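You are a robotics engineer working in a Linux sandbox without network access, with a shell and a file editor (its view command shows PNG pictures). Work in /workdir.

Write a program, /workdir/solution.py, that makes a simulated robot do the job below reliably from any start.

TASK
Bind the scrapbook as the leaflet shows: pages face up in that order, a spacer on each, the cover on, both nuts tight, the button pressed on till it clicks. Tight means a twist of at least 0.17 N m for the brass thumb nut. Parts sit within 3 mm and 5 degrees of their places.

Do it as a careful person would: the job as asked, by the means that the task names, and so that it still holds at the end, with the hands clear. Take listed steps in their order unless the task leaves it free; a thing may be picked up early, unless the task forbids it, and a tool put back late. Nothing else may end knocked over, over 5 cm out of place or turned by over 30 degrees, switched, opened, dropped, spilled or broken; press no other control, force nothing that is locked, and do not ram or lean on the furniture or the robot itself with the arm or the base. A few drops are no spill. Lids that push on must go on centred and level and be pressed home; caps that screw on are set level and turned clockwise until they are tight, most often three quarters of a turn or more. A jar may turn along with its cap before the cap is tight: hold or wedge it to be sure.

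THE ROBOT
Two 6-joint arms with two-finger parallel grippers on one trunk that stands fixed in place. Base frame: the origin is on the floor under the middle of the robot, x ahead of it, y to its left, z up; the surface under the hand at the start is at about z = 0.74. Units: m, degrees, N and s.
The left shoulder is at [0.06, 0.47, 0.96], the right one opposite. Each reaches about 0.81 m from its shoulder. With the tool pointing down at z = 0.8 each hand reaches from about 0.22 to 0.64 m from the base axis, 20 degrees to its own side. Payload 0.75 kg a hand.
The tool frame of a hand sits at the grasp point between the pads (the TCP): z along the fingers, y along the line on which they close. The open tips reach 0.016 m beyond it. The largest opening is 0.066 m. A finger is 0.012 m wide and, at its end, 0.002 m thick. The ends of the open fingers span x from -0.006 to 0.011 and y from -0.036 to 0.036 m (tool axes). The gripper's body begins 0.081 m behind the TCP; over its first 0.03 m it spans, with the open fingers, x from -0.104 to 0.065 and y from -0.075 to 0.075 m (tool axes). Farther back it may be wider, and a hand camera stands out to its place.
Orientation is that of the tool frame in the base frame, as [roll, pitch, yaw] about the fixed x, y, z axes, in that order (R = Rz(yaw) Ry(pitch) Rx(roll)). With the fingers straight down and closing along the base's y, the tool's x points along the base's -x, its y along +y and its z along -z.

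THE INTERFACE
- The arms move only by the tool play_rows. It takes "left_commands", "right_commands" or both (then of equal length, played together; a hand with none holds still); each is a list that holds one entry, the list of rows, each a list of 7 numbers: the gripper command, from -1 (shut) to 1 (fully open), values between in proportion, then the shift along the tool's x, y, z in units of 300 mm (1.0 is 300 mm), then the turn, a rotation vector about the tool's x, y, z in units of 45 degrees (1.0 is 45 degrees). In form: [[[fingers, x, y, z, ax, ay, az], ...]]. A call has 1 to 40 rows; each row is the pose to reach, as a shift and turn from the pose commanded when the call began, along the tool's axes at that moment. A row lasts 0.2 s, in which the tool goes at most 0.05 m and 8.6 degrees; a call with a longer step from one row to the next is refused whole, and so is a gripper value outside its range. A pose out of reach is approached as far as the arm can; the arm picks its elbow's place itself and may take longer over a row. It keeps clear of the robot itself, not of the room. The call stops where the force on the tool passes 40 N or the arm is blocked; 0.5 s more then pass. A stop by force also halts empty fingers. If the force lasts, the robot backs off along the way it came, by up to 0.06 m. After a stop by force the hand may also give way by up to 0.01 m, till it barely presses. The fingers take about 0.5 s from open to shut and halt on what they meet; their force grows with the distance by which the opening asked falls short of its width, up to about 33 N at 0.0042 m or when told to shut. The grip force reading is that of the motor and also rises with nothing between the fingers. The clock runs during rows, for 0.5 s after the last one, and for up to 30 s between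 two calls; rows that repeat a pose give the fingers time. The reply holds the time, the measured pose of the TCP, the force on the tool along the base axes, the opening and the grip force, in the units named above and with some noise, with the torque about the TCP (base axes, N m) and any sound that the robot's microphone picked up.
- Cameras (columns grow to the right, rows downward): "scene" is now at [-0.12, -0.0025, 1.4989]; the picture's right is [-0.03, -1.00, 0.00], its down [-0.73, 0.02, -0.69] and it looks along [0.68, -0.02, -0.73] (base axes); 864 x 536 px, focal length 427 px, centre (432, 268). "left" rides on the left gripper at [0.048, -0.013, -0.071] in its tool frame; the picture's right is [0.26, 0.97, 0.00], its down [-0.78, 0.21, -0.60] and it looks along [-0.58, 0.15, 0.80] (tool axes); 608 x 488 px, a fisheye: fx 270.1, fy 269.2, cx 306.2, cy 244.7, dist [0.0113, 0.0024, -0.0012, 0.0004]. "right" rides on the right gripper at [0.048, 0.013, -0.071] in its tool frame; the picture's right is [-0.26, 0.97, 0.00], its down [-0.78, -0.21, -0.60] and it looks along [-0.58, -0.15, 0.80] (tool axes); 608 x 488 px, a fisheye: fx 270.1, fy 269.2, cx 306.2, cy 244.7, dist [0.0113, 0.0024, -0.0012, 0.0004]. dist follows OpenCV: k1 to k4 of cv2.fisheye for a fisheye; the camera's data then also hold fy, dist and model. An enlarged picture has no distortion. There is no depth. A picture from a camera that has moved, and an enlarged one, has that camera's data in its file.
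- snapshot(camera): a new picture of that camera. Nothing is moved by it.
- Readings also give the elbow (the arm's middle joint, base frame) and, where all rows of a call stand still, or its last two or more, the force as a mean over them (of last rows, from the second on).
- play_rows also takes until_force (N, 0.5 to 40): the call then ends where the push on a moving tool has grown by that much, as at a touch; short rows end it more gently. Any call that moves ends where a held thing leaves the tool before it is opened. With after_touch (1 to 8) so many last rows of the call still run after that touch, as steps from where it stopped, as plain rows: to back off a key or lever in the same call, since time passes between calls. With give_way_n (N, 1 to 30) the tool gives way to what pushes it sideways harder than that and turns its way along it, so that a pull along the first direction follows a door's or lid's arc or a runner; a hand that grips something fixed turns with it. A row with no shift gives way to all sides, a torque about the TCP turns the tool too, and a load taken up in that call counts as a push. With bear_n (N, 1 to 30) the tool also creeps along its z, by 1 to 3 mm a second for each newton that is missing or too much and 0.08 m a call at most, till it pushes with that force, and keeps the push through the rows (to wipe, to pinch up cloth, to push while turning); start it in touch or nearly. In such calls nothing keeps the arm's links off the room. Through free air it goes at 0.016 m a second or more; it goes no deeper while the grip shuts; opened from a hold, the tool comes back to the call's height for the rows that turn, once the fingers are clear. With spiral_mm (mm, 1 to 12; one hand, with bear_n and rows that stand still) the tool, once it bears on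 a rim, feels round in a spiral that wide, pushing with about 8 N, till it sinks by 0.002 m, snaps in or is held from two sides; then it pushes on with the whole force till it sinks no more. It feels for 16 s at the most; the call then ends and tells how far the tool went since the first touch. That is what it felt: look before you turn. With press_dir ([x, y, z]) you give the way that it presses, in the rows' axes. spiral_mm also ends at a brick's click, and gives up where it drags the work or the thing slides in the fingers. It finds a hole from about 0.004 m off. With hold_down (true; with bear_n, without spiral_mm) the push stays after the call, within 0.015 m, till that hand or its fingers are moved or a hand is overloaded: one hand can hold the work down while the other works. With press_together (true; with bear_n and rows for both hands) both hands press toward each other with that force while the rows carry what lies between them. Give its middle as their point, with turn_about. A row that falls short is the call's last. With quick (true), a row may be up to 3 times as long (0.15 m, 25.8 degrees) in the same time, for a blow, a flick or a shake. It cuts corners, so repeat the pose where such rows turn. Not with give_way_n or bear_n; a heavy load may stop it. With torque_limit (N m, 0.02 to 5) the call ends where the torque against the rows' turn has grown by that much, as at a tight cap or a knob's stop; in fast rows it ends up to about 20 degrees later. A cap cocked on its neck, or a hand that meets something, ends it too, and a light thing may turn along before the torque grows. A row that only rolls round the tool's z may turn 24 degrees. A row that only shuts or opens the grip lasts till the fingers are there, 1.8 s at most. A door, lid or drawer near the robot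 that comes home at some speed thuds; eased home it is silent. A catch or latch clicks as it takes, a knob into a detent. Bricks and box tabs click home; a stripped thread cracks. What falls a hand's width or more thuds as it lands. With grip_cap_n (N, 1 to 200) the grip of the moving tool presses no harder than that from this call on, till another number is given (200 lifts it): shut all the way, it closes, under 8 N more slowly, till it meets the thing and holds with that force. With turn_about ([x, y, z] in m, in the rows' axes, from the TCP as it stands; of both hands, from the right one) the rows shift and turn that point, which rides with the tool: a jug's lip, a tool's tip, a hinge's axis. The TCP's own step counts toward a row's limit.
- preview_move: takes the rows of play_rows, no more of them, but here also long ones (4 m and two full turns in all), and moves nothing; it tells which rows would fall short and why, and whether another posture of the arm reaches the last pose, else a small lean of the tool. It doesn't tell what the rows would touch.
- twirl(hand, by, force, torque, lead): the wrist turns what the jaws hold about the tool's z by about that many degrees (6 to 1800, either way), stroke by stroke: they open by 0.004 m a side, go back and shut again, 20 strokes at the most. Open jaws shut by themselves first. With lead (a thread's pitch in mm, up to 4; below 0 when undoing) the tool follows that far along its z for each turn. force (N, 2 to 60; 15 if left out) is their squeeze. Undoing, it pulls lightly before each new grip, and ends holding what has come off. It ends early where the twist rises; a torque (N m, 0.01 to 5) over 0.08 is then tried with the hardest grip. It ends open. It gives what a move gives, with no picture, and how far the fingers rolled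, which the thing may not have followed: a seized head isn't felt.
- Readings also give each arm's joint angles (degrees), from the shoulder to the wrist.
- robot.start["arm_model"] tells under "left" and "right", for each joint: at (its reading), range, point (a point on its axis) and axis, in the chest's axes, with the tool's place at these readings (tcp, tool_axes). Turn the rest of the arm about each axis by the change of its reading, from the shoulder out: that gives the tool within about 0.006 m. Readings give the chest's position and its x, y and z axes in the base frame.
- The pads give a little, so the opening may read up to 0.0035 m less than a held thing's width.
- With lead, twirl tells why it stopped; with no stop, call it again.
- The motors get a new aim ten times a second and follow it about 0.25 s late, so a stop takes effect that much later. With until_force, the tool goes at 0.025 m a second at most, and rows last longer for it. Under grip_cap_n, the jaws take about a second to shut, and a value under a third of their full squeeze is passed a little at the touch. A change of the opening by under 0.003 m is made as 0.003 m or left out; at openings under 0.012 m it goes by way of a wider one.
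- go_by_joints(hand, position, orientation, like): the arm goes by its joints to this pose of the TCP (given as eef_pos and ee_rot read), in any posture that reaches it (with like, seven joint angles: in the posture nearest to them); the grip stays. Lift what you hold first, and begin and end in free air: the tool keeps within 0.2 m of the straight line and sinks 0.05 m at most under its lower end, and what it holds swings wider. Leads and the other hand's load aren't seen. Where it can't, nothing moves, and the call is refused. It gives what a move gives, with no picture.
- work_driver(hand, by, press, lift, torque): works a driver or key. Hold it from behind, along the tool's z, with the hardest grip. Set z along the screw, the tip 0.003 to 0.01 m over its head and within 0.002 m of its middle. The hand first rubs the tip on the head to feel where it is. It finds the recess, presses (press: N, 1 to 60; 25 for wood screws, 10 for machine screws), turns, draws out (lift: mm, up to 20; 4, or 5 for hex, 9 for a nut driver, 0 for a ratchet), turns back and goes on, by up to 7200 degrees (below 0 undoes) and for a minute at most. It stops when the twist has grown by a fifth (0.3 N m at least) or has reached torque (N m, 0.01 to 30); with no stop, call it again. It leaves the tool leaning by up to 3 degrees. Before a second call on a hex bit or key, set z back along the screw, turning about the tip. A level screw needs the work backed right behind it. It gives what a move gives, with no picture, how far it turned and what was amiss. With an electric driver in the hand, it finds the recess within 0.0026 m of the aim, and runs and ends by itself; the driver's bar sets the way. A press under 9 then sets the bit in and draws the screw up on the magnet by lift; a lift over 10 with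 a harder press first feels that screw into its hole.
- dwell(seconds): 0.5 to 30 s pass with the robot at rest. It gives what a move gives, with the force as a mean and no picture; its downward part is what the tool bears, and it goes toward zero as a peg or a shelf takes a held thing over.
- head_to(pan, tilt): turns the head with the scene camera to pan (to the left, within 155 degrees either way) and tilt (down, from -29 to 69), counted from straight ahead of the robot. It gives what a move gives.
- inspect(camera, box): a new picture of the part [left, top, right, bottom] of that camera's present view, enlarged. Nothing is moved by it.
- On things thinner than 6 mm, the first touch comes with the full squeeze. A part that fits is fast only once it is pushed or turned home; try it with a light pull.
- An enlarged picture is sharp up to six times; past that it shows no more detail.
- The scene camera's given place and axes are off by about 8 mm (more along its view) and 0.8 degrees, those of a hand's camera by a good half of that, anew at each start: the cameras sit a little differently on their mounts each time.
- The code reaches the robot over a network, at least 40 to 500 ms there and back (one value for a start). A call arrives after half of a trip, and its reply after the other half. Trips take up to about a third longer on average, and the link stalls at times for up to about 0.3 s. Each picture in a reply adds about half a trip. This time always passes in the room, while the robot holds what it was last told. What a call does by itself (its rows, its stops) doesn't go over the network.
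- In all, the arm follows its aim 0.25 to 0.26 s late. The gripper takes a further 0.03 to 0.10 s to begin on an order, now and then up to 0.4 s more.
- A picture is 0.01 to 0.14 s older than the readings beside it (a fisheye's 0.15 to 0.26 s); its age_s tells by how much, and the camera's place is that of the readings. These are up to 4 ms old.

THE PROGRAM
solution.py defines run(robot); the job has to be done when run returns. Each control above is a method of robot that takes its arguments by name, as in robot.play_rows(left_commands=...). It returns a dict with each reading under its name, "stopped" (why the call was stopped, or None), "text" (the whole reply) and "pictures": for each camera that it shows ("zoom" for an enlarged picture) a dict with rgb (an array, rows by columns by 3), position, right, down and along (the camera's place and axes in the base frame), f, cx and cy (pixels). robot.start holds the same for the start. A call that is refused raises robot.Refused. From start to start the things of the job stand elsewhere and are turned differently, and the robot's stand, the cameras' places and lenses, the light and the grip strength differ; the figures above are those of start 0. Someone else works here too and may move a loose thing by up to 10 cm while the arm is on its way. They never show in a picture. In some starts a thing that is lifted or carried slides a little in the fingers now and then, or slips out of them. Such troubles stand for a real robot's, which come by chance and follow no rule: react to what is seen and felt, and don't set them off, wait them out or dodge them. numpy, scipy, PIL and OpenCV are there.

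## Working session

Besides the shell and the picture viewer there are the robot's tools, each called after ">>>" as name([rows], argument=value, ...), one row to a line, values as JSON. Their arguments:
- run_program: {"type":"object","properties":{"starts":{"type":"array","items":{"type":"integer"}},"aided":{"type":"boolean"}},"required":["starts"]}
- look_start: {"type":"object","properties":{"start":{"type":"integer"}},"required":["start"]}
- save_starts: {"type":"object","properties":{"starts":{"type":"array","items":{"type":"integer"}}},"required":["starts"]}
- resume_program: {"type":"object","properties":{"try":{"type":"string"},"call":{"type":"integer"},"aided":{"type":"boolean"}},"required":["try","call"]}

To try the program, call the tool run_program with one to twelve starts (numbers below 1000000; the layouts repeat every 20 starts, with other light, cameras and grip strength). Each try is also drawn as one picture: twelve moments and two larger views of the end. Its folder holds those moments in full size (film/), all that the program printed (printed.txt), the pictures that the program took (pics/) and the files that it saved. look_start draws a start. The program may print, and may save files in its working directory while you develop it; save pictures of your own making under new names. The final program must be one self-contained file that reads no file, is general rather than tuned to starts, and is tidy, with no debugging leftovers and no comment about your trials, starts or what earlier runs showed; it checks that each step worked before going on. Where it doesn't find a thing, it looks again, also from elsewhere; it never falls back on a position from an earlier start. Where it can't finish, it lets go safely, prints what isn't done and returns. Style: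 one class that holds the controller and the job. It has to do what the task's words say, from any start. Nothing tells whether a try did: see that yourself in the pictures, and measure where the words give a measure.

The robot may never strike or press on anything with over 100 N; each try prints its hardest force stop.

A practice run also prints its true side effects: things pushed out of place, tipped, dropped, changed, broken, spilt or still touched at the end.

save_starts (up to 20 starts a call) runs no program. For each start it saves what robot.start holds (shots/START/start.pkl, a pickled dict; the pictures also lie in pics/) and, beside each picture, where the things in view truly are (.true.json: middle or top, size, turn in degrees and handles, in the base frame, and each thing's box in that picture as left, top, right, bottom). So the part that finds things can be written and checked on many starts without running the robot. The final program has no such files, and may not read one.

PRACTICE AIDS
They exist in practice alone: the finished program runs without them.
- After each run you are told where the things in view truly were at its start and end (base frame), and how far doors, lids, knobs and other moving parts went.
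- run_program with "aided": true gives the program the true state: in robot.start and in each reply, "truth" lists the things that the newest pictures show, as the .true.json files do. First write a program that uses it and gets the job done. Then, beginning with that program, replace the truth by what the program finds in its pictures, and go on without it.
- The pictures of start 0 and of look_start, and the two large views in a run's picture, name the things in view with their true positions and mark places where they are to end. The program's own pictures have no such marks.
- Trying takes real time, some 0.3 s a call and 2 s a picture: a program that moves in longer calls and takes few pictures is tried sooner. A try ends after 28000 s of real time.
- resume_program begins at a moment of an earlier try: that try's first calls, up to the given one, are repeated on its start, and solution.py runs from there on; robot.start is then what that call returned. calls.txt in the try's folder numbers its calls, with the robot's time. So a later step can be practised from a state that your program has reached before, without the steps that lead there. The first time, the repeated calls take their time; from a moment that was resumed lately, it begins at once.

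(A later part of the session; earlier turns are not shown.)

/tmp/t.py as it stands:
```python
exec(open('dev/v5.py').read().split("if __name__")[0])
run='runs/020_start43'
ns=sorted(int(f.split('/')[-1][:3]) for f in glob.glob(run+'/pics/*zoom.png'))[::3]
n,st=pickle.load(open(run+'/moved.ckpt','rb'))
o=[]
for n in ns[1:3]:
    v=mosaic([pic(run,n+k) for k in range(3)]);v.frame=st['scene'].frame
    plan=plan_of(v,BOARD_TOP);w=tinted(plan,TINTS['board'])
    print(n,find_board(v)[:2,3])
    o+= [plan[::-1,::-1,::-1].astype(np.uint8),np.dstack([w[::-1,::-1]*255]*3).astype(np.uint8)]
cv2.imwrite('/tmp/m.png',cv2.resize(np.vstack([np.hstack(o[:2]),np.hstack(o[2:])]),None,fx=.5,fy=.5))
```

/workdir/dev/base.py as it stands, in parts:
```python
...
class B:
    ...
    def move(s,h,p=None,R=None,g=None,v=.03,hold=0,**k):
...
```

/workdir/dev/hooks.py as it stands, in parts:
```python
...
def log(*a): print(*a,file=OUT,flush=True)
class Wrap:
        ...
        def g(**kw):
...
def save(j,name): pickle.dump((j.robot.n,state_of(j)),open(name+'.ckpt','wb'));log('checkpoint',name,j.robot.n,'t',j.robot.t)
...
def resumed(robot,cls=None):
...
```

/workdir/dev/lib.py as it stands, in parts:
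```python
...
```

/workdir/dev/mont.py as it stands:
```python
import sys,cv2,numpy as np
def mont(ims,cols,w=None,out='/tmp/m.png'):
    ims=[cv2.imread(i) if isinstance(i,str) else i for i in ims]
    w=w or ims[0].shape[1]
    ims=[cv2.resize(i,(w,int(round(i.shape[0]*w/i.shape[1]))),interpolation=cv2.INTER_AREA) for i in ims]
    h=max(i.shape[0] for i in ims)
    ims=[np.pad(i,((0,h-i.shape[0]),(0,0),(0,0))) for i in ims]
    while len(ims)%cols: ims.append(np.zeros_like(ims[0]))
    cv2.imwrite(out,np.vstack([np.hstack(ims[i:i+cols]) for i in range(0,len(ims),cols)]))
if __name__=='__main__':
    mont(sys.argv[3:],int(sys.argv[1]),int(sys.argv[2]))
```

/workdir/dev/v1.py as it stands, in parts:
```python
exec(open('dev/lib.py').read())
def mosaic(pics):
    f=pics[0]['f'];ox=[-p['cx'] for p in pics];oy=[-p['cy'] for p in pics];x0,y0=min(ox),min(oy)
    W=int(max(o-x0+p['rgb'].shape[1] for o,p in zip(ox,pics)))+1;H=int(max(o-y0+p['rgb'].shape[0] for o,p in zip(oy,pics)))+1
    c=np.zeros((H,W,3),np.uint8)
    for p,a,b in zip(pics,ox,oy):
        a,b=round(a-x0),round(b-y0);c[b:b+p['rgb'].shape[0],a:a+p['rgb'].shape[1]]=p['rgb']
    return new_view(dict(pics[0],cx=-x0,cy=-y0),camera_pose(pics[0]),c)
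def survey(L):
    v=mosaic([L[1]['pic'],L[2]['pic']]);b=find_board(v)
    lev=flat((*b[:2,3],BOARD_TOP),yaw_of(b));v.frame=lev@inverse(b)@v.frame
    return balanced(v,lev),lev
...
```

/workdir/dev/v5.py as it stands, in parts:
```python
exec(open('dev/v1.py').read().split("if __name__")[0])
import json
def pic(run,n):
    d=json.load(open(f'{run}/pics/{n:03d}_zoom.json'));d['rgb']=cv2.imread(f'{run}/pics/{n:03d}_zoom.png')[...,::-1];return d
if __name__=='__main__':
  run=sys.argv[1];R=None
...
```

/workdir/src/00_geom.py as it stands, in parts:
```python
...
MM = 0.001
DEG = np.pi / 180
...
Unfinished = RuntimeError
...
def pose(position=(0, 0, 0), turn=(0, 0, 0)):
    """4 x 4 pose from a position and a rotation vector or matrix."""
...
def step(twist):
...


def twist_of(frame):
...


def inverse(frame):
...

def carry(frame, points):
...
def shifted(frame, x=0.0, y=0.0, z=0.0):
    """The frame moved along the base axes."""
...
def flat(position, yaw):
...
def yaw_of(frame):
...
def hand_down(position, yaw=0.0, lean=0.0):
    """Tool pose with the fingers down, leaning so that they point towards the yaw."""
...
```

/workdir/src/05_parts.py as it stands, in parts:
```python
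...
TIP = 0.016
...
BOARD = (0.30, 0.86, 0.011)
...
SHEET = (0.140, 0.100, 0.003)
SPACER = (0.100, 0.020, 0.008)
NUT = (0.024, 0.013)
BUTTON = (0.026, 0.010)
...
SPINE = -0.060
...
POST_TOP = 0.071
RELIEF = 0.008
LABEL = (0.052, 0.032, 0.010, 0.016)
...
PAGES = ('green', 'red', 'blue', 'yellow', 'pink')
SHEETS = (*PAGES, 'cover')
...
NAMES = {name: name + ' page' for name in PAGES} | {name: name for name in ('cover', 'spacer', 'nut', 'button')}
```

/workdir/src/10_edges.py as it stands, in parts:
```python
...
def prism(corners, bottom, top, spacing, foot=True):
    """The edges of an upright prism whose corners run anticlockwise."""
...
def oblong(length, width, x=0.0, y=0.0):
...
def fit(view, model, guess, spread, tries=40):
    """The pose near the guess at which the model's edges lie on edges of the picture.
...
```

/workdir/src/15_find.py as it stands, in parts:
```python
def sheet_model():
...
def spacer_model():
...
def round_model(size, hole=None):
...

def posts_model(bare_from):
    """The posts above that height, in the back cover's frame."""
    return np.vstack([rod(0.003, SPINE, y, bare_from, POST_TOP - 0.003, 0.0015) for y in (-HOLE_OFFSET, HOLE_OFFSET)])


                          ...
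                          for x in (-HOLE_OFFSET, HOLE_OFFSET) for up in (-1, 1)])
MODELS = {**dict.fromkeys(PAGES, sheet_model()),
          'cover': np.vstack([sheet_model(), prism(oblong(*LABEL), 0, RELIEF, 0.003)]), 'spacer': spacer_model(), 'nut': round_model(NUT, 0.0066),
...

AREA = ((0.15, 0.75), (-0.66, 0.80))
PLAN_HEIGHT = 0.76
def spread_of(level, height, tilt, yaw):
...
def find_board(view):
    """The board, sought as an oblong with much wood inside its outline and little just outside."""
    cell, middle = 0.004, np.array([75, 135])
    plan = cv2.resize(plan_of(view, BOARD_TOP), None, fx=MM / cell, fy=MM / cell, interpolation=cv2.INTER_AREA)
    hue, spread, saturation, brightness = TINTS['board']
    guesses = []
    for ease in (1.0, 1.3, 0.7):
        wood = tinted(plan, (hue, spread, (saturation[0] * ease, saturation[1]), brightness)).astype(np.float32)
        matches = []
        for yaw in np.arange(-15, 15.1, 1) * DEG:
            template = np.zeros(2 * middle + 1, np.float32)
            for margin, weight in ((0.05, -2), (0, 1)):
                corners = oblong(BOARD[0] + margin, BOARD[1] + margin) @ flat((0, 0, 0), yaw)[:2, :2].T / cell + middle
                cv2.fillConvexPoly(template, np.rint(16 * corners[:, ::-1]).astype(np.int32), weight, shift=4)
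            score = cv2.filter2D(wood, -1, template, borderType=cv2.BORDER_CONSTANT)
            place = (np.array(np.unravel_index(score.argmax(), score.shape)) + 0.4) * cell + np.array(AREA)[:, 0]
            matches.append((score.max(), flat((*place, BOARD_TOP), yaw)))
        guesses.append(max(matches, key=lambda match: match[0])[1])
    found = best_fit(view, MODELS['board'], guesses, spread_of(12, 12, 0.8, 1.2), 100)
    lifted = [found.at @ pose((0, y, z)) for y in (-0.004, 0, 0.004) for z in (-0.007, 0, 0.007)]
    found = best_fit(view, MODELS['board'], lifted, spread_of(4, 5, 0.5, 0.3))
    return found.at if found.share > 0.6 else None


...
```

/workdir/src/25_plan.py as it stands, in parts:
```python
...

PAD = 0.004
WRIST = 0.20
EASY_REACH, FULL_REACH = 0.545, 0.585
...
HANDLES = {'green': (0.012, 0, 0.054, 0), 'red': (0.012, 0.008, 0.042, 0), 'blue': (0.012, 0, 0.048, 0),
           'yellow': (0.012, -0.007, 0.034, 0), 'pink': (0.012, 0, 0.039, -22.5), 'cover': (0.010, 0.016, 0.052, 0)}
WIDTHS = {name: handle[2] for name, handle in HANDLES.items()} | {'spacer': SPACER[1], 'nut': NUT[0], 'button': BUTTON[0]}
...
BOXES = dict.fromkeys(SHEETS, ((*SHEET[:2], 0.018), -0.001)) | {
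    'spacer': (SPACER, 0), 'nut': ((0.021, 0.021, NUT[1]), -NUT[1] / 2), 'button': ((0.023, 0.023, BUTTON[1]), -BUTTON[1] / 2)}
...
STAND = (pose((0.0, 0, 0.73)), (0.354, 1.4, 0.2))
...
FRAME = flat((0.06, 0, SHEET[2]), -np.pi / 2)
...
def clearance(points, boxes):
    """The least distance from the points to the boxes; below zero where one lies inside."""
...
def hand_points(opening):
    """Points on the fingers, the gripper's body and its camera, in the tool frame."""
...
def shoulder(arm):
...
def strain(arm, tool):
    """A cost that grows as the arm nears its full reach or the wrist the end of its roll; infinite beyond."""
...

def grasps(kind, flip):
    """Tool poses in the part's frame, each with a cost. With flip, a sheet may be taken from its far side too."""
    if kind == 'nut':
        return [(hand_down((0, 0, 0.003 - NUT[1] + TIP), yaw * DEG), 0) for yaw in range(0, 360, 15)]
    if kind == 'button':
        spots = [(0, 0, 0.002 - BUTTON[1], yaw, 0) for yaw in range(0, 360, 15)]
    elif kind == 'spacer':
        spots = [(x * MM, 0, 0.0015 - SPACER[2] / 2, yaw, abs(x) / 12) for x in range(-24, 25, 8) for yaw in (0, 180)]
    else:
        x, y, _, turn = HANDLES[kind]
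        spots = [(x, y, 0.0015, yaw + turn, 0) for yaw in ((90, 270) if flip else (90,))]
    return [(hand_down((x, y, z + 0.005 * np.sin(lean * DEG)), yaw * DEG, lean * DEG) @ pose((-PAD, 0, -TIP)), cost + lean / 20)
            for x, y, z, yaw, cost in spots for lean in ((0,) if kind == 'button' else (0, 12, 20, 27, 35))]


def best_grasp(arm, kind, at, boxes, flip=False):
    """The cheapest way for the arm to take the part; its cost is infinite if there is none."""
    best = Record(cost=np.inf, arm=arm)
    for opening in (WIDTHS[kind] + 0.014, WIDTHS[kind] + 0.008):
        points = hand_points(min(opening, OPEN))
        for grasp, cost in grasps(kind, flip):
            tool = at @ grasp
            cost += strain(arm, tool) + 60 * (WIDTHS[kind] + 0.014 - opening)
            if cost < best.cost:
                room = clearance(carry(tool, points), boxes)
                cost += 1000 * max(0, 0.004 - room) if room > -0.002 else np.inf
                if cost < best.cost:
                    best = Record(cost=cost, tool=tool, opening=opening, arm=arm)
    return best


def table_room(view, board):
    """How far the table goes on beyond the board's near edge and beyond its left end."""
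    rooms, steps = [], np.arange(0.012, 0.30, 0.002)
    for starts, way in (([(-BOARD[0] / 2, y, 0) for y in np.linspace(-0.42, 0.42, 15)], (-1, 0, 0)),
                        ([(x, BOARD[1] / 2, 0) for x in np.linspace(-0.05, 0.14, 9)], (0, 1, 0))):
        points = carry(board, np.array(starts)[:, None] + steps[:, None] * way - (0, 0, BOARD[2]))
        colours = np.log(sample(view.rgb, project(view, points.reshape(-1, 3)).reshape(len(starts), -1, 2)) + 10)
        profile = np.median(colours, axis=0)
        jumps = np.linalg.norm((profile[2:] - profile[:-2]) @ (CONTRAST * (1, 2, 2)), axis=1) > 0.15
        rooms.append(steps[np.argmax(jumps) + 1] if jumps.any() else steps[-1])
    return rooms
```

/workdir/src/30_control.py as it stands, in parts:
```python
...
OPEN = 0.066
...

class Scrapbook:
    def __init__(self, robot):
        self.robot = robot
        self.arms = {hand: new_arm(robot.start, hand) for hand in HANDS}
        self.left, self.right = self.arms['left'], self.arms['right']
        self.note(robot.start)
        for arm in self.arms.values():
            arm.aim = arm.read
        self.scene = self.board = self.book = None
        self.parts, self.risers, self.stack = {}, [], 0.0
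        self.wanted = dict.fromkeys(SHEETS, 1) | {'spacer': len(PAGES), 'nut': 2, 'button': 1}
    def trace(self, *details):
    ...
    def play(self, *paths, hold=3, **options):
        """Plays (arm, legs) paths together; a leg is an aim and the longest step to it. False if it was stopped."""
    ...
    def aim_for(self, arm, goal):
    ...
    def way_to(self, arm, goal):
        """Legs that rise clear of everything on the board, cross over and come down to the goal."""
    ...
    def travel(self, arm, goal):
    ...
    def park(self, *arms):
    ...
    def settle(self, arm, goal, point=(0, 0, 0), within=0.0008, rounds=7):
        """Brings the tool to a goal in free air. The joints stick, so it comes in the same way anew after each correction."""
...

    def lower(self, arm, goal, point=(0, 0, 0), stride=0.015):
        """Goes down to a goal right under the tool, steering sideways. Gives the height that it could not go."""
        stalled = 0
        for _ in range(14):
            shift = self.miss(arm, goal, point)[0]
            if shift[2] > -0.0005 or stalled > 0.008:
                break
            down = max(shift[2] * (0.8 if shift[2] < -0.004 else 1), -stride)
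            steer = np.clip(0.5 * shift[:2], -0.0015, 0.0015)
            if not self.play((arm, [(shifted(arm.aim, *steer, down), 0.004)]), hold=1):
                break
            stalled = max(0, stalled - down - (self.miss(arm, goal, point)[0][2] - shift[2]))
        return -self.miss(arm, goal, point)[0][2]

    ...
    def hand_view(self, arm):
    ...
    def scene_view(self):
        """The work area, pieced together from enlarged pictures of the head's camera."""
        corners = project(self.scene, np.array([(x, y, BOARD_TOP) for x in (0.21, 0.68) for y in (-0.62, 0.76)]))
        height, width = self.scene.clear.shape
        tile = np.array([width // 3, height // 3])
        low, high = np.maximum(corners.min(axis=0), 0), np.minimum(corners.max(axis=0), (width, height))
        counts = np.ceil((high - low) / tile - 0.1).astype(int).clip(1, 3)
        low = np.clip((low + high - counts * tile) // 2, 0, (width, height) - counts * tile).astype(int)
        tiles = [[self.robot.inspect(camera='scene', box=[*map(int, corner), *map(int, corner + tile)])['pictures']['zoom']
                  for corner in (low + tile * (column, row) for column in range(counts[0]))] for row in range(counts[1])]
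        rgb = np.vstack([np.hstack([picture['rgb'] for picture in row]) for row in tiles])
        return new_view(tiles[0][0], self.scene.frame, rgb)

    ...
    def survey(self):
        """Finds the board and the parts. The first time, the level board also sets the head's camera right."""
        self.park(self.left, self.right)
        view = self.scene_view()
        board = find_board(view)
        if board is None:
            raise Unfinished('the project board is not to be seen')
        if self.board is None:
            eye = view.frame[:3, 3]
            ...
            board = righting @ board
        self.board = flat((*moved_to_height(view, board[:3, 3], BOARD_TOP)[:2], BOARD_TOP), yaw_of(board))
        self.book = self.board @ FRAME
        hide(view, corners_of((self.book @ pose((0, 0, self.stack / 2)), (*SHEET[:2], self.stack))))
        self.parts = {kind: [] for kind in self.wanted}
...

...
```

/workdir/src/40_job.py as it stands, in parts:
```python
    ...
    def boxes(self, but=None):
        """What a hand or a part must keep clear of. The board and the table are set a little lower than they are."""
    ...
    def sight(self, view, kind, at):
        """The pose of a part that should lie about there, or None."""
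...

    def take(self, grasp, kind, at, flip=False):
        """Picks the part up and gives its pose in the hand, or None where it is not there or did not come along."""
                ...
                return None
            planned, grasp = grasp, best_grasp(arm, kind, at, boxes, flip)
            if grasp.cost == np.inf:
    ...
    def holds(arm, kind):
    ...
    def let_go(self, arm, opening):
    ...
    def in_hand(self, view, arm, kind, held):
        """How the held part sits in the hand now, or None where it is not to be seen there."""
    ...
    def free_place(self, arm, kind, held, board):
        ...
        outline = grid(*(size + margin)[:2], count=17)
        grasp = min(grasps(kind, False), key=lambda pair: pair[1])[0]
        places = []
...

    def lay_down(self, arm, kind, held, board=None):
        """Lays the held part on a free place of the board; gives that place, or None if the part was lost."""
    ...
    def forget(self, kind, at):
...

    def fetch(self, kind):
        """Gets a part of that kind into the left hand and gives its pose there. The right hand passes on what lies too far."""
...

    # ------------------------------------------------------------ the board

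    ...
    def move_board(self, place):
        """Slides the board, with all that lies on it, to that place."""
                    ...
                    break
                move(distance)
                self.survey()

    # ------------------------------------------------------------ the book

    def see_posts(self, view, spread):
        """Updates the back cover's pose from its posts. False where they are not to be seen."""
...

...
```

View /tmp/m.png

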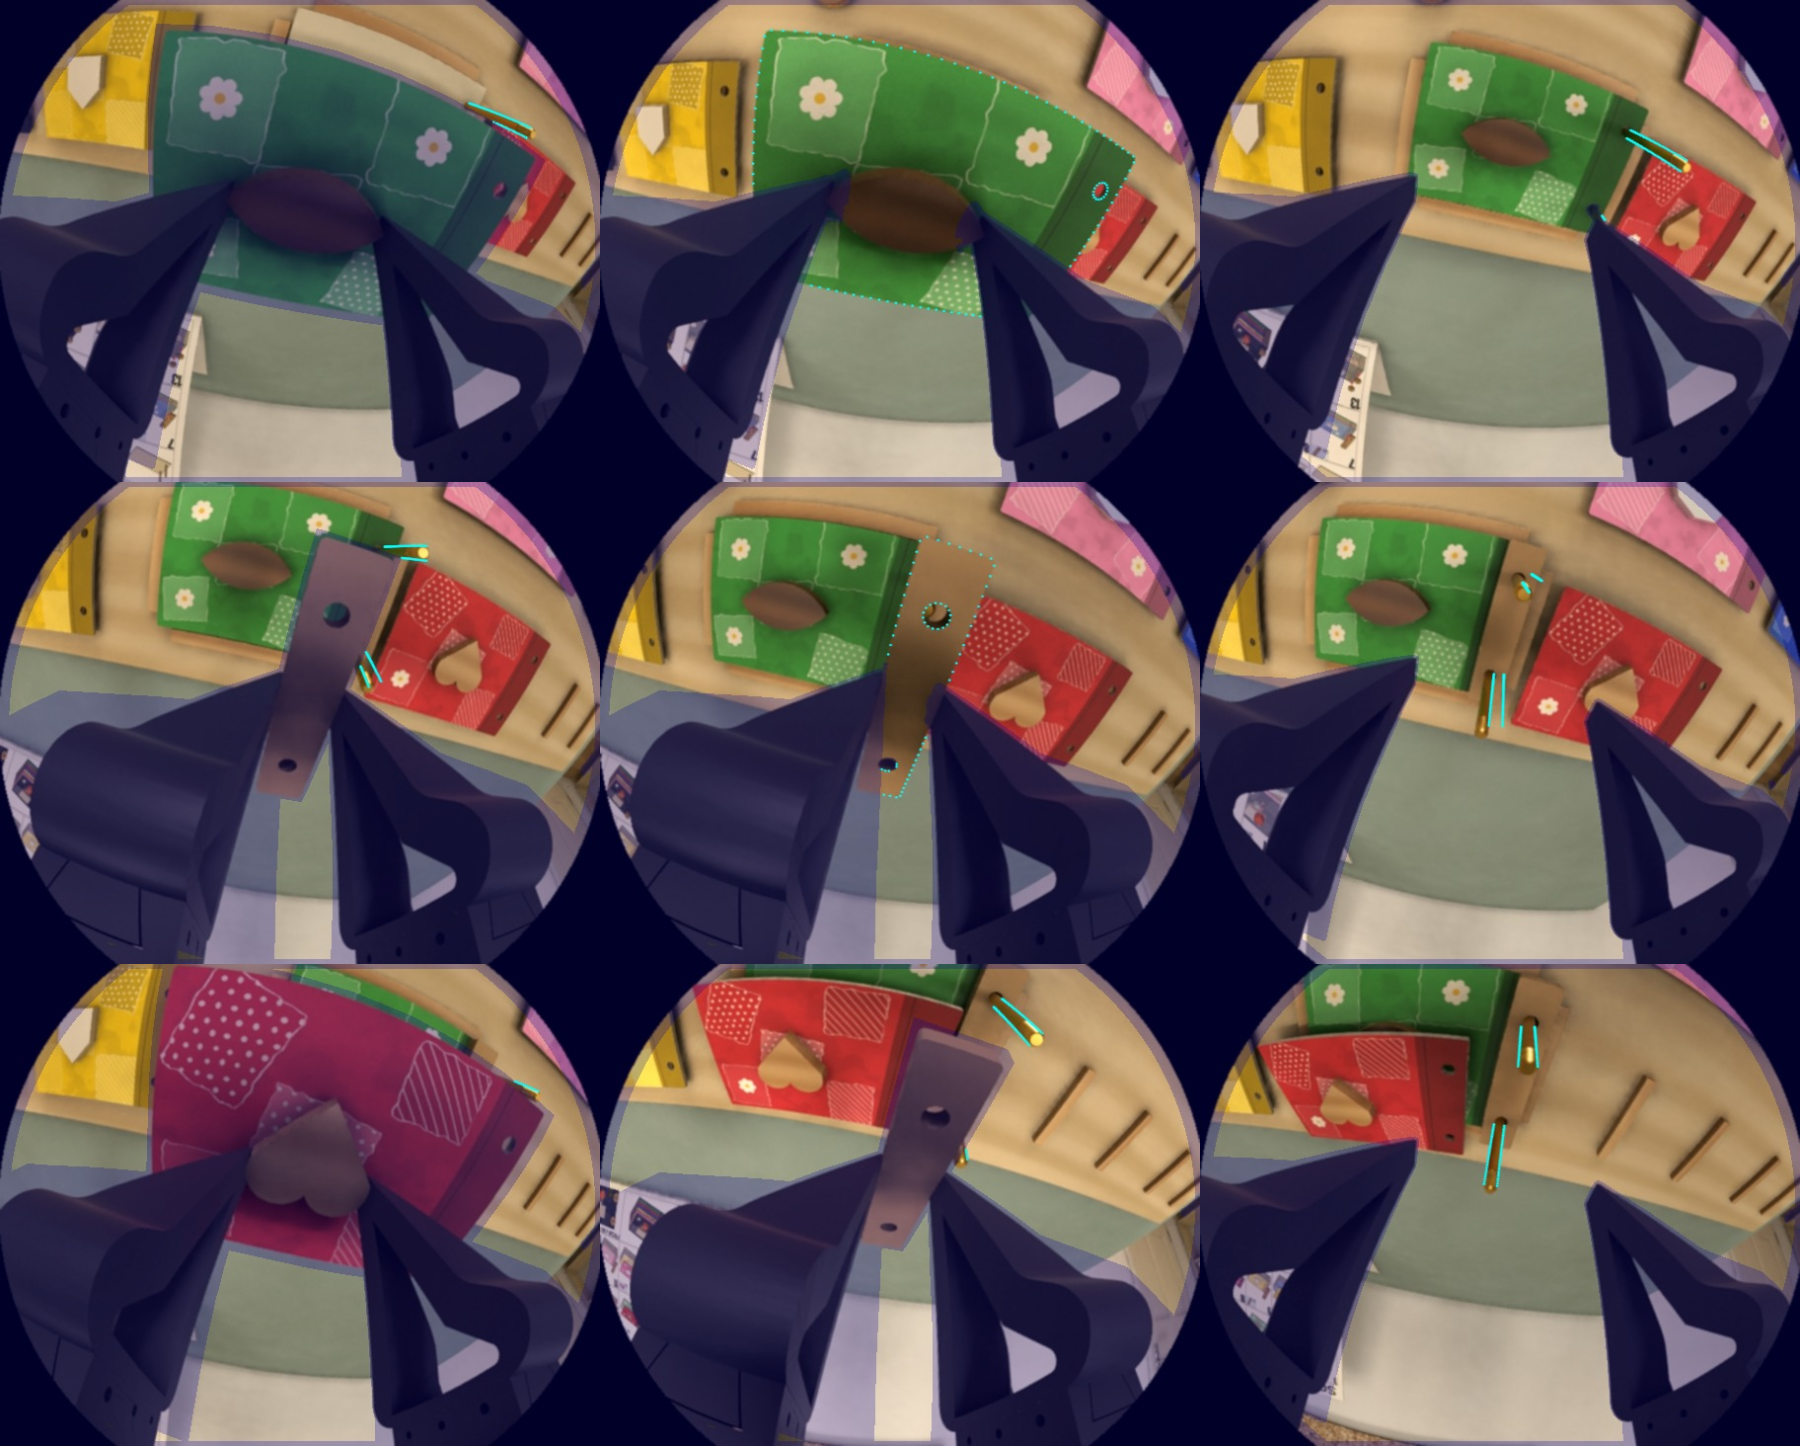

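```bash
cd /workdir && python3 - <<'E'
v1=open('dev/v1.py').read();a=v1.index('def mosaic');b=v1.index('def survey')
open('dev/lib.py','a').write(v1[a:b]+'''import json
def pic(run,n,cam='zoom'):
    d=json.load(open(f'{run}/pics/{n:03d}_{cam}.json'));d['rgb']=cv2.imread(f'{run}/pics/{n:03d}_{cam}.png')[...,::-1];return d
''')
E
sed -i "1s|.*|exec(open('dev/lib.py').read())|" /tmp/t.py; rm -f /tmp/m.png; python3 /tmp/t.py
```

```text
116 [0.44 0.38]
139 [0.44 0.23]
```

View /tmp/m.png

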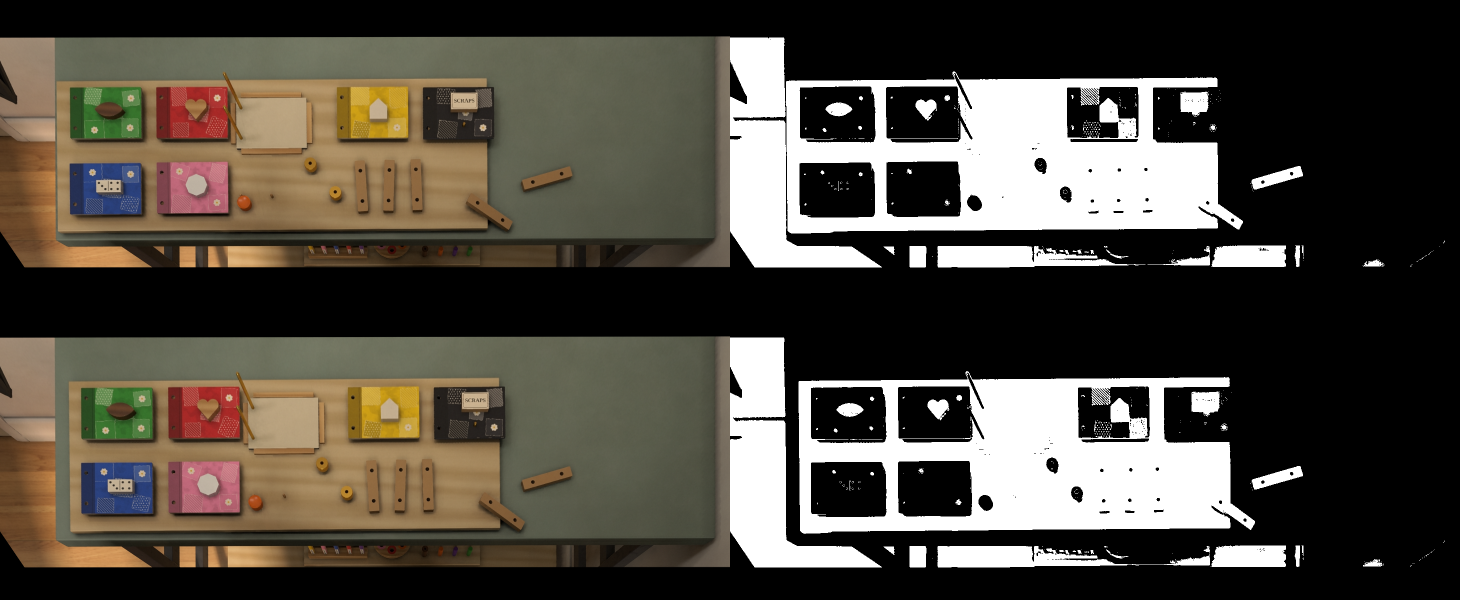

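```bash
cd /workdir && python3 - <<'E'
p='src/15_find.py';s=open(p).read()
s=s.replace("""            score = cv2.filter2D(wood, -1, template, borderType=cv2.BORDER_CONSTANT)
            place = (np.array(np.unravel_index(score.argmax(), score.shape)) + 0.4) * cell + np.array(AREA)[:, 0]
""","""            score = cv2.matchTemplate(wood, template, cv2.TM_CCORR)
            place = (np.unravel_index(score.argmax(), score.shape) + middle + 0.4) * cell + np.array(AREA)[:, 0]
""").replace("np.array([75, 135])","np.array([55, 120])").replace("np.arange(-15, 15.1, 1)","np.arange(-12, 12.1, 1)").replace("AREA = ((0.15, 0.75), (-0.66, 0.80))","AREA = ((0.15, 0.78), (-0.66, 0.70))")
open(p,'w').write(s)
p='src/10_edges.py';s=open(p).read()
a=s.index("MODELS = {")
s=s[:a]+'''MODELS = dict.fromkeys(PAGES, sheet_model()) | {
    'cover': np.vstack([sheet_model(), prism(oblong(*LABEL), 0, RELIEF, 0.003)]), 'spacer': spacer_model(),
    'nut': round_model(NUT, 0.0066), 'button': round_model(BUTTON), 'board': board_model()}
'''
s=s.replace('''def posts_model(''','''def board_model():
    """The board's outline, in which the short ends count as much as the long sides."""
    outline = prism(oblong(*BOARD[:2]), -BOARD[2], 0, 0.004)
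    return outline[(np.abs(outline[:, 3]) > 0.5) | (np.arange(len(outline)) % 3 == 0)]


def posts_model(''')
open(p,'w').write(s)

p='src/25_plan.py';s=open(p).read()
a=s.index("def grasps(");b=s.index("def table_room")
s=s[:a]+'''def grasps(kind, final):
    """Tool poses in the part's frame, each with a cost. The final ones are those that suit setting it in the book."""
    if kind == 'nut' and final:
        return [(hand_down((0, 0, 0.003 - NUT[1] + TIP), yaw * DEG) @ pose((-NUT_PAD, 0, 0)), 0) for yaw in range(0, 360, 15)]
    if kind in ('nut', 'button'):
        spots = [(0, 0, 0.002 - BOXES[kind][0][2], yaw, 0) for yaw in range(0, 360, 15)]
    elif kind == 'spacer':
        spots = [(x * MM, 0, 0.0015 - SPACER[2] / 2, yaw, abs(x) / 12) for x in range(-24, 25, 8) for yaw in (0, 180)]
    else:
        x, y, _, turn = HANDLES[kind]
        spots = [(x, y, 0.0015, yaw + turn, 0) for yaw in ((90,) if final else (90, 270))]
    leans = (0,) if kind == 'button' and final else (0, 12, 20, 27, 35)
    return [(hand_down((x, y, z + 0.005 * np.sin(lean * DEG)), yaw * DEG, lean * DEG) @ pose((-PAD, 0, -TIP)), cost + lean / 20)
            for x, y, z, yaw, cost in spots for lean in leans]


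def best_grasp(arm, kind, at, boxes, seats=()):
    """The cheapest way for the arm to take the part and, if there are seats, to set it in one. None costs infinitely."""
    best = Record(cost=np.inf, arm=arm)
    for opening in (WIDTHS[kind] + 0.014, WIDTHS[kind] + 0.008):
        points = hand_points(min(opening, OPEN))
        for grasp, cost in grasps(kind, len(seats) > 0):
            tool = at @ grasp
            cost += strain(arm, tool) + 60 * (WIDTHS[kind] + 0.014 - opening)
            cost += min((2 * strain(arm, seat @ grasp) for seat in seats), default=0)
            if cost < best.cost:
                room = clearance(carry(tool, points), boxes)
                cost += 1000 * max(0, 0.004 - room) if room > -0.002 else np.inf
                if cost < best.cost:
                    best = Record(cost=cost, tool=tool, opening=opening, arm=arm, seats=seats)
    return best


'''+s[b:]
s=s.replace("PAD = 0.004\n","PAD, NUT_PAD = 0.004, 0.001\n")
open(p,'w').write(s)

p='src/30_control.py';s=open(p).read()
s=s.replace("def lower(self, arm, goal, point=(0, 0, 0), stride=0.015):","def lower(self, arm, goal, point=(0, 0, 0), stride=0.015, play=0.0):")
s=s.replace("steer = np.clip(0.5 * shift[:2], -0.0015, 0.0015)","steer = np.clip(0.5 * (shift[:2] - np.clip(shift[:2], -play, play)), -0.0015, 0.0015)")
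s=s.replace("        self.book = self.board @ FRAME\n","        self.book = self.board @ FRAME if self.book is None else self.book\n")
s=s.replace("for y in (-0.62, 0.76)]","for y in (-0.62, 0.68)]")
open(p,'w').write(s)

p='src/40_job.py';s=open(p).read()
s=s.replace("        book = self.board @ FRAME\n        boxes = [STAND","        book = self.book\n        boxes = [STAND")
s=s.replace("def take(self, grasp, kind, at, flip=False):","def take(self, grasp, kind, at):").replace("best_grasp(arm, kind, at, boxes, flip)","best_grasp(arm, kind, at, boxes, grasp.seats)")
s=s.replace("                move(distance)\n","                move(distance)\n                self.book = None\n")
s=s.replace("grasp = min(grasps(kind, False), key=lambda pair: pair[1])[0]","grasp = min(grasps(kind, True), key=lambda pair: pair[1])[0]")
a=s.index("    def fetch(");b=s.index("    # ------------------------------------------------------------ the board")
s=s[:a]+'''    def fetch(self, kind, seats):
        """Gets a part into the left hand, fit for one of the seats, and gives its pose there.

        A part that lies too far or awkwardly for that is first laid somewhere better, by either hand.
        """
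        for _ in range(8):
            choices = [(best_grasp(arm, kind, at, self.boxes(but=at), targets), at) for at in self.parts[kind]
                       for arm, targets in ((self.left, seats), (self.left, ()), (self.right, ()))]
            if choices:
                grasp, at = min(choices, key=lambda pair: pair[0].cost + (0 if pair[0].seats else 5))
                self.trace('fetch', kind, at[:3, 3] * 1e3, [round(g.cost, 1) for g, a in choices])
                arm = grasp.arm
                self.park(self.right if arm is self.left else self.left)
                held = self.take(grasp, kind, at) if grasp.cost < np.inf else None
                if held is not None:
                    self.forget(kind, at)
                    if grasp.seats:
                        return held
                    if self.lay_down(arm, kind, held) is not None:
                        continue
            self.survey()
        raise Unfinished(f'the {NAMES[kind]} could not be picked up')

'''+s[b:]
a=s.index("    def see_posts")
s=s[:a]+'''    def locate_book(self):
        """Measures the back cover and its posts closely, with the left hand's camera from several sides."""
        arm, found = self.left, []
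        model = np.vstack([posts_model(0.002), prism(oblong(*SHEET[:2]), 0, 0, 0.006, foot=False)])
        for x, y, lean in BOOK_LOOKOUTS:
            self.travel(arm, self.book @ hand_down((x, y, POST_TOP + 0.045), np.pi / 2, lean * DEG))
            view = self.hand_view(arm)
            seen = fit(view, model, self.book, spread_of(2, 1, 0.3, 1), 100)
            self.trace('posts', view, model, self.book, seen)
            self.trace('posts', view, posts_model(0.002), seen.at, fit(view, posts_model(0.002), seen.at, spread_of(0.7, 0.1, 0.1, 0.3)))
            if seen.share > 0.7:
                found.append(twist_of(inverse(self.book @ pose((SPINE, 0, 0))) @ seen.at @ pose((SPINE, 0, 0))))
        if len(found) < 2:
            raise Unfinished('the back cover with its posts is not to be seen')
        self.book = self.book @ pose((SPINE, 0, 0)) @ step(np.median(found, axis=0) * (1, 1, 1, 0, 0, 1)) @ pose((-SPINE, 0, 0))

    def seats(self, kind):
        """The poses in which the next part of that kind may lie on the stack."""
        if kind == 'spacer':
            return [self.book @ flat((SPINE, 0, self.stack + SPACER[2] / 2), yaw) for yaw in (-np.pi / 2, np.pi / 2)]
        return [self.book @ pose((0, 0, self.stack + SHEET[2]))]

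    def hover(self, kind, held, goal, point):
        """Settles the held part at the goal, with the point exact. Gives how it sits in the hand, or None if lost."""
        arm = self.left
        self.play((arm, self.way_to(arm, shifted(goal @ inverse(held), z=0.035))))
        for attempt in range(4):
            before, held = held, self.in_hand(self.hand_view(arm), arm, kind, held) if self.holds(arm, kind) else None
            if held is None or attempt and np.linalg.norm((carry(held, point) - carry(before, point))[:2]) < 0.0007:
                break
            self.settle(arm, goal @ inverse(held), carry(held, point), within=0.0006)
            self.trace('settled', arm, goal @ inverse(held), carry(held, point))
            self.play((arm, []), hold=0)
        return held

    def thread(self, kind, held):
        """Lowers the held sheet or spacer over the posts and leaves it on the stack. False if that did not work."""
        arm = self.left
        seat = min(self.seats(kind), key=lambda seat: strain(arm, seat @ inverse(held)))
        thickness, holes = (SPACER[2], (0, 0, 0)) if kind == 'spacer' else (SHEET[2], (SPINE, 0, 0))
        tips = POST_TOP - self.stack
        for x, y in SEARCH:
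            aimed = shifted(seat, x, y)
            held = self.hover(kind, held, shifted(aimed, z=tips + 0.010), holes)
            if held is None:
                return False
            self.lower(arm, shifted(aimed, z=tips + 0.002) @ inverse(held), carry(held, holes))
            self.trace('at tips', arm, shifted(aimed, z=tips + 0.002) @ inverse(held), carry(held, holes))
            short = self.lower(arm, shifted(aimed, z=tips - 0.009) @ inverse(held), carry(held, holes), stride=0.005, play=0.0005)
            self.trace('threaded', arm, shifted(aimed, z=tips - 0.009) @ inverse(held), carry(held, holes))
            now = self.in_hand(self.hand_view(arm), arm, kind, held)
            if now is not None and short < 0.003 and abs((self.tool(arm) @ (now - held) @ (*holes, 1))[2]) < 0.003:
                break
            self.play((arm, [(shifted(arm.aim, z=0.03), 0.005)]), hold=0)
        else:
            return False
        self.lower(arm, shifted(seat, z=0.001) @ inverse(held), carry(held, holes), play=0.001)
        self.trace('seated', arm, shifted(seat, z=0.001) @ inverse(held), carry(held, holes))
        self.let_go(arm, WIDTHS[kind] + 0.012)
        arm.opening = OPEN
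        self.play((arm, [(self.aim_for(arm, shifted(seat, 0.01, 0, max(tips, 0.02) + 0.025) @ inverse(held)), 0.02)]))
        found = self.sight(self.hand_view(arm), kind, seat)
        self.stack += thickness
        self.wanted[kind] -= 1
        return found is not None
'''
open(p,'w').write(s)
p='src/30_control.py';s=open(p).read()
s=s.replace("\n\nclass Scrapbook:","""# Where the left hand looks at the book from: x and y in the book's frame, and lean.
BOOK_LOOKOUTS = [(0.0, -0.015, 0), (-0.03, 0.0, 12), (-0.06, -0.02, 20), (-0.06, 0.0, 12), (-0.09, -0.01, 0)]
SEARCH = np.array([(0, 0), (0, 0), (0, 1.5), (0, -1.5), (1.5, 0), (-1.5, 0)]) * MM


class Scrapbook:""")
open(p,'w').write(s)
p='src/25_plan.py';s=open(p).read()
s=s.replace("best = Record(cost=np.inf, arm=arm)","best = Record(cost=np.inf, arm=arm, seats=seats)")
open(p,'w').write(s)
E
python3 dev/v1.py 40 43 44 45 47 49 52 55 57 58 | cut -c1-100; python3 /tmp/t.py
cat > dev/e9.py <<'E'
def run(robot):
    j=resumed(robot);j.wanted=dict.fromkeys(SHEETS, 1) | {'spacer': len(PAGES), 'nut': 2, 'button': 1}
    j.move_board((max(j.board[0,3]-.045,shoulder(j.left)[0]+.375),.15))
    save(j,'moved')
    j.locate_book();log('book',j.book[:3,3]*1e3,yaw_of(j.book)/DEG)
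    for i,k in enumerate([k for p in PAGES for k in (p,'spacer')]+['cover']):
        held=j.fetch(k,j.seats(k));ok=j.thread(k,held);log('thread',k,ok)
        if not ok: break
        save(j,'p%d'%i)
    j.survey();save(j,'stack')
E
python3 dev/mk.py dev/e9.py runs/019_start43/cal.ckpt
```

```text
40   sheets mean [ 0.01  0.62  0.62 -0.16  0.36] max [0.77 1.14 1.6  0.31 0.49]   spacer 5 5 [-2.   
43   sheets mean [ 0.02  0.42  0.73 -0.07  0.29] max [0.77 0.87 1.81 0.38 0.4 ]   spacer 5 5    nut 
44   sheets mean [-0.05  0.29  0.69 -0.05  0.32] max [0.92 0.86 1.75 0.28 0.4 ]   spacer 5 5    nut 
45   sheets mean [ 0.21  0.42  0.35 -0.09  0.4 ] max [1.16 1.   1.62 0.27 0.54]   spacer 5 5 [-0.6  
47   sheets mean [ 0.13  0.31  0.52 -0.05  0.37] max [0.66 0.82 1.56 0.28 0.5 ]   spacer 5 5    nut 
49   sheets mean [-0.14  0.25  0.81 -0.09  0.31] max [0.9  0.95 1.75 0.46 0.45]   spacer 5 5    nut 
52   sheets mean [-0.02  0.27  0.76 -0.06  0.31] max [0.68 0.74 1.71 0.28 0.42]   spacer 5 5    nut 
55   sheets mean [ 0.05  0.42  0.68 -0.12  0.3 ] max [1.03 1.02 1.95 0.34 0.47]   spacer 5 5 [-1.2  
57   sheets mean [ 0.03  0.42  0.56 -0.12  0.32] max [1.24 1.04 2.07 0.24 0.46]   spacer 5 5 [ 3.7 -
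58   sheets mean [ 0.04  0.42  0.67 -0.08  0.34] max [0.85 1.07 1.88 0.28 0.44]   spacer 5 5    nut 
116 [0.44 0.23]
139 [0.44 0.23]
resume at call 44Traceback (most recent call last):
  File "<stdin>", line 9, in <module>
ValueError: substring not found
```

>>> resume_program(try="019_start43", call=44)

```text
start 43: the program crashed; ended at 189 s after 56 calls; force stops 0; side effects: none; picture: runs/021_start43/film.png
truly, at the start (base frame, m): green leaf page middle [0.56, 0.38, 0.763], turned -90.0 degrees; spacer strip middle [0.41, -0.12, 0.755], turned -88.0 degrees; red heart page middle [0.56, 0.21, 0.763], turned -90.0 degrees; spacer strip middle [0.41, -0.175, 0.755], turned -93.0 degrees; blue domino page middle [0.41, 0.38, 0.763], turned -90.0 degrees; spacer strip middle [0.41, -0.23, 0.755], turned -90.0 degrees; yellow house page middle [0.56, -0.15, 0.763], turned -90.0 degrees; spacer strip middle [0.433, -0.398, 0.755], turned 15.0 degrees; pink tile page middle [0.41, 0.21, 0.763], turned -90.0 degrees; spacer strip middle [0.352, -0.375, 0.755], turned -28.0 degrees; black front cover middle [0.56, -0.32, 0.763], turned -90.0 degrees; brass thumb nut middle [0.455, -0.022, 0.757], turned -143.0 degrees; brass thumb nut middle [0.395, -0.07, 0.757], turned -102.0 degrees; orange cover button middle [0.391, 0.102, 0.756], turned 16.0 degrees; glue book project board middle [0.485, 0.03, 0.749], turned -90.0 degrees; back cover with posts middle [0.545, 0.03, 0.788], turned -90.0 degrees
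truly, at the end (base frame, m): green leaf page middle [0.522, 0.48, 0.763], turned -90.0 degrees; spacer strip middle [0.372, -0.016, 0.755], turned -88.0 degrees; red heart page middle [0.521, 0.311, 0.763], turned -90.0 degrees; spacer strip middle [0.373, -0.071, 0.755], turned -93.0 degrees; blue domino page middle [0.374, 0.481, 0.763], turned -90.0 degrees; spacer strip middle [0.373, -0.125, 0.755], turned -90.0 degrees; yellow house page middle [0.519, -0.046, 0.763], turned -90.0 degrees; spacer strip middle [0.397, -0.299, 0.754], turned 16.0 degrees; pink tile page middle [0.373, 0.311, 0.763], turned -90.0 degrees; spacer strip middle [0.318, -0.269, 0.755], turned -27.0 degrees; black front cover middle [0.519, -0.215, 0.763], turned -90.0 degrees; brass thumb nut middle [0.415, 0.081, 0.757], turned -143.0 degrees; brass thumb nut middle [0.358, 0.034, 0.757], turned -102.0 degrees; orange cover button middle [0.35, 0.211, 0.756], turned 19.0 degrees
Traceback (most recent call last):
  File "solution.py", line 1301, in run
    j.locate_book();log('book',j.book[:3,3]*1e3,yaw_of(j.book)/DEG)
    ^^^^^^^^^^^^^
AttributeError: 'Dev' object has no attribute 'locate_book'
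```

```bash
cd /workdir && ls -t /tmp/bash_jobs.*/ | head -3; d=$(ls -dt /tmp/bash_jobs.*/* | sed -n 2p); ls $d; grep -l "locate_book" -r /tmp/bash_jobs.* 2>/dev/null | head; grep -n "def posts_model\|^MODELS" src/*.py
```

```text
20c00ad62d39
dev
lay.py
m.py
pics
runs
shots
solution.py
src
start0
src/15_find.py:20:def posts_model(bare_from):
src/15_find.py:27:MODELS = {**dict.fromkeys(PAGES, sheet_model()),
```

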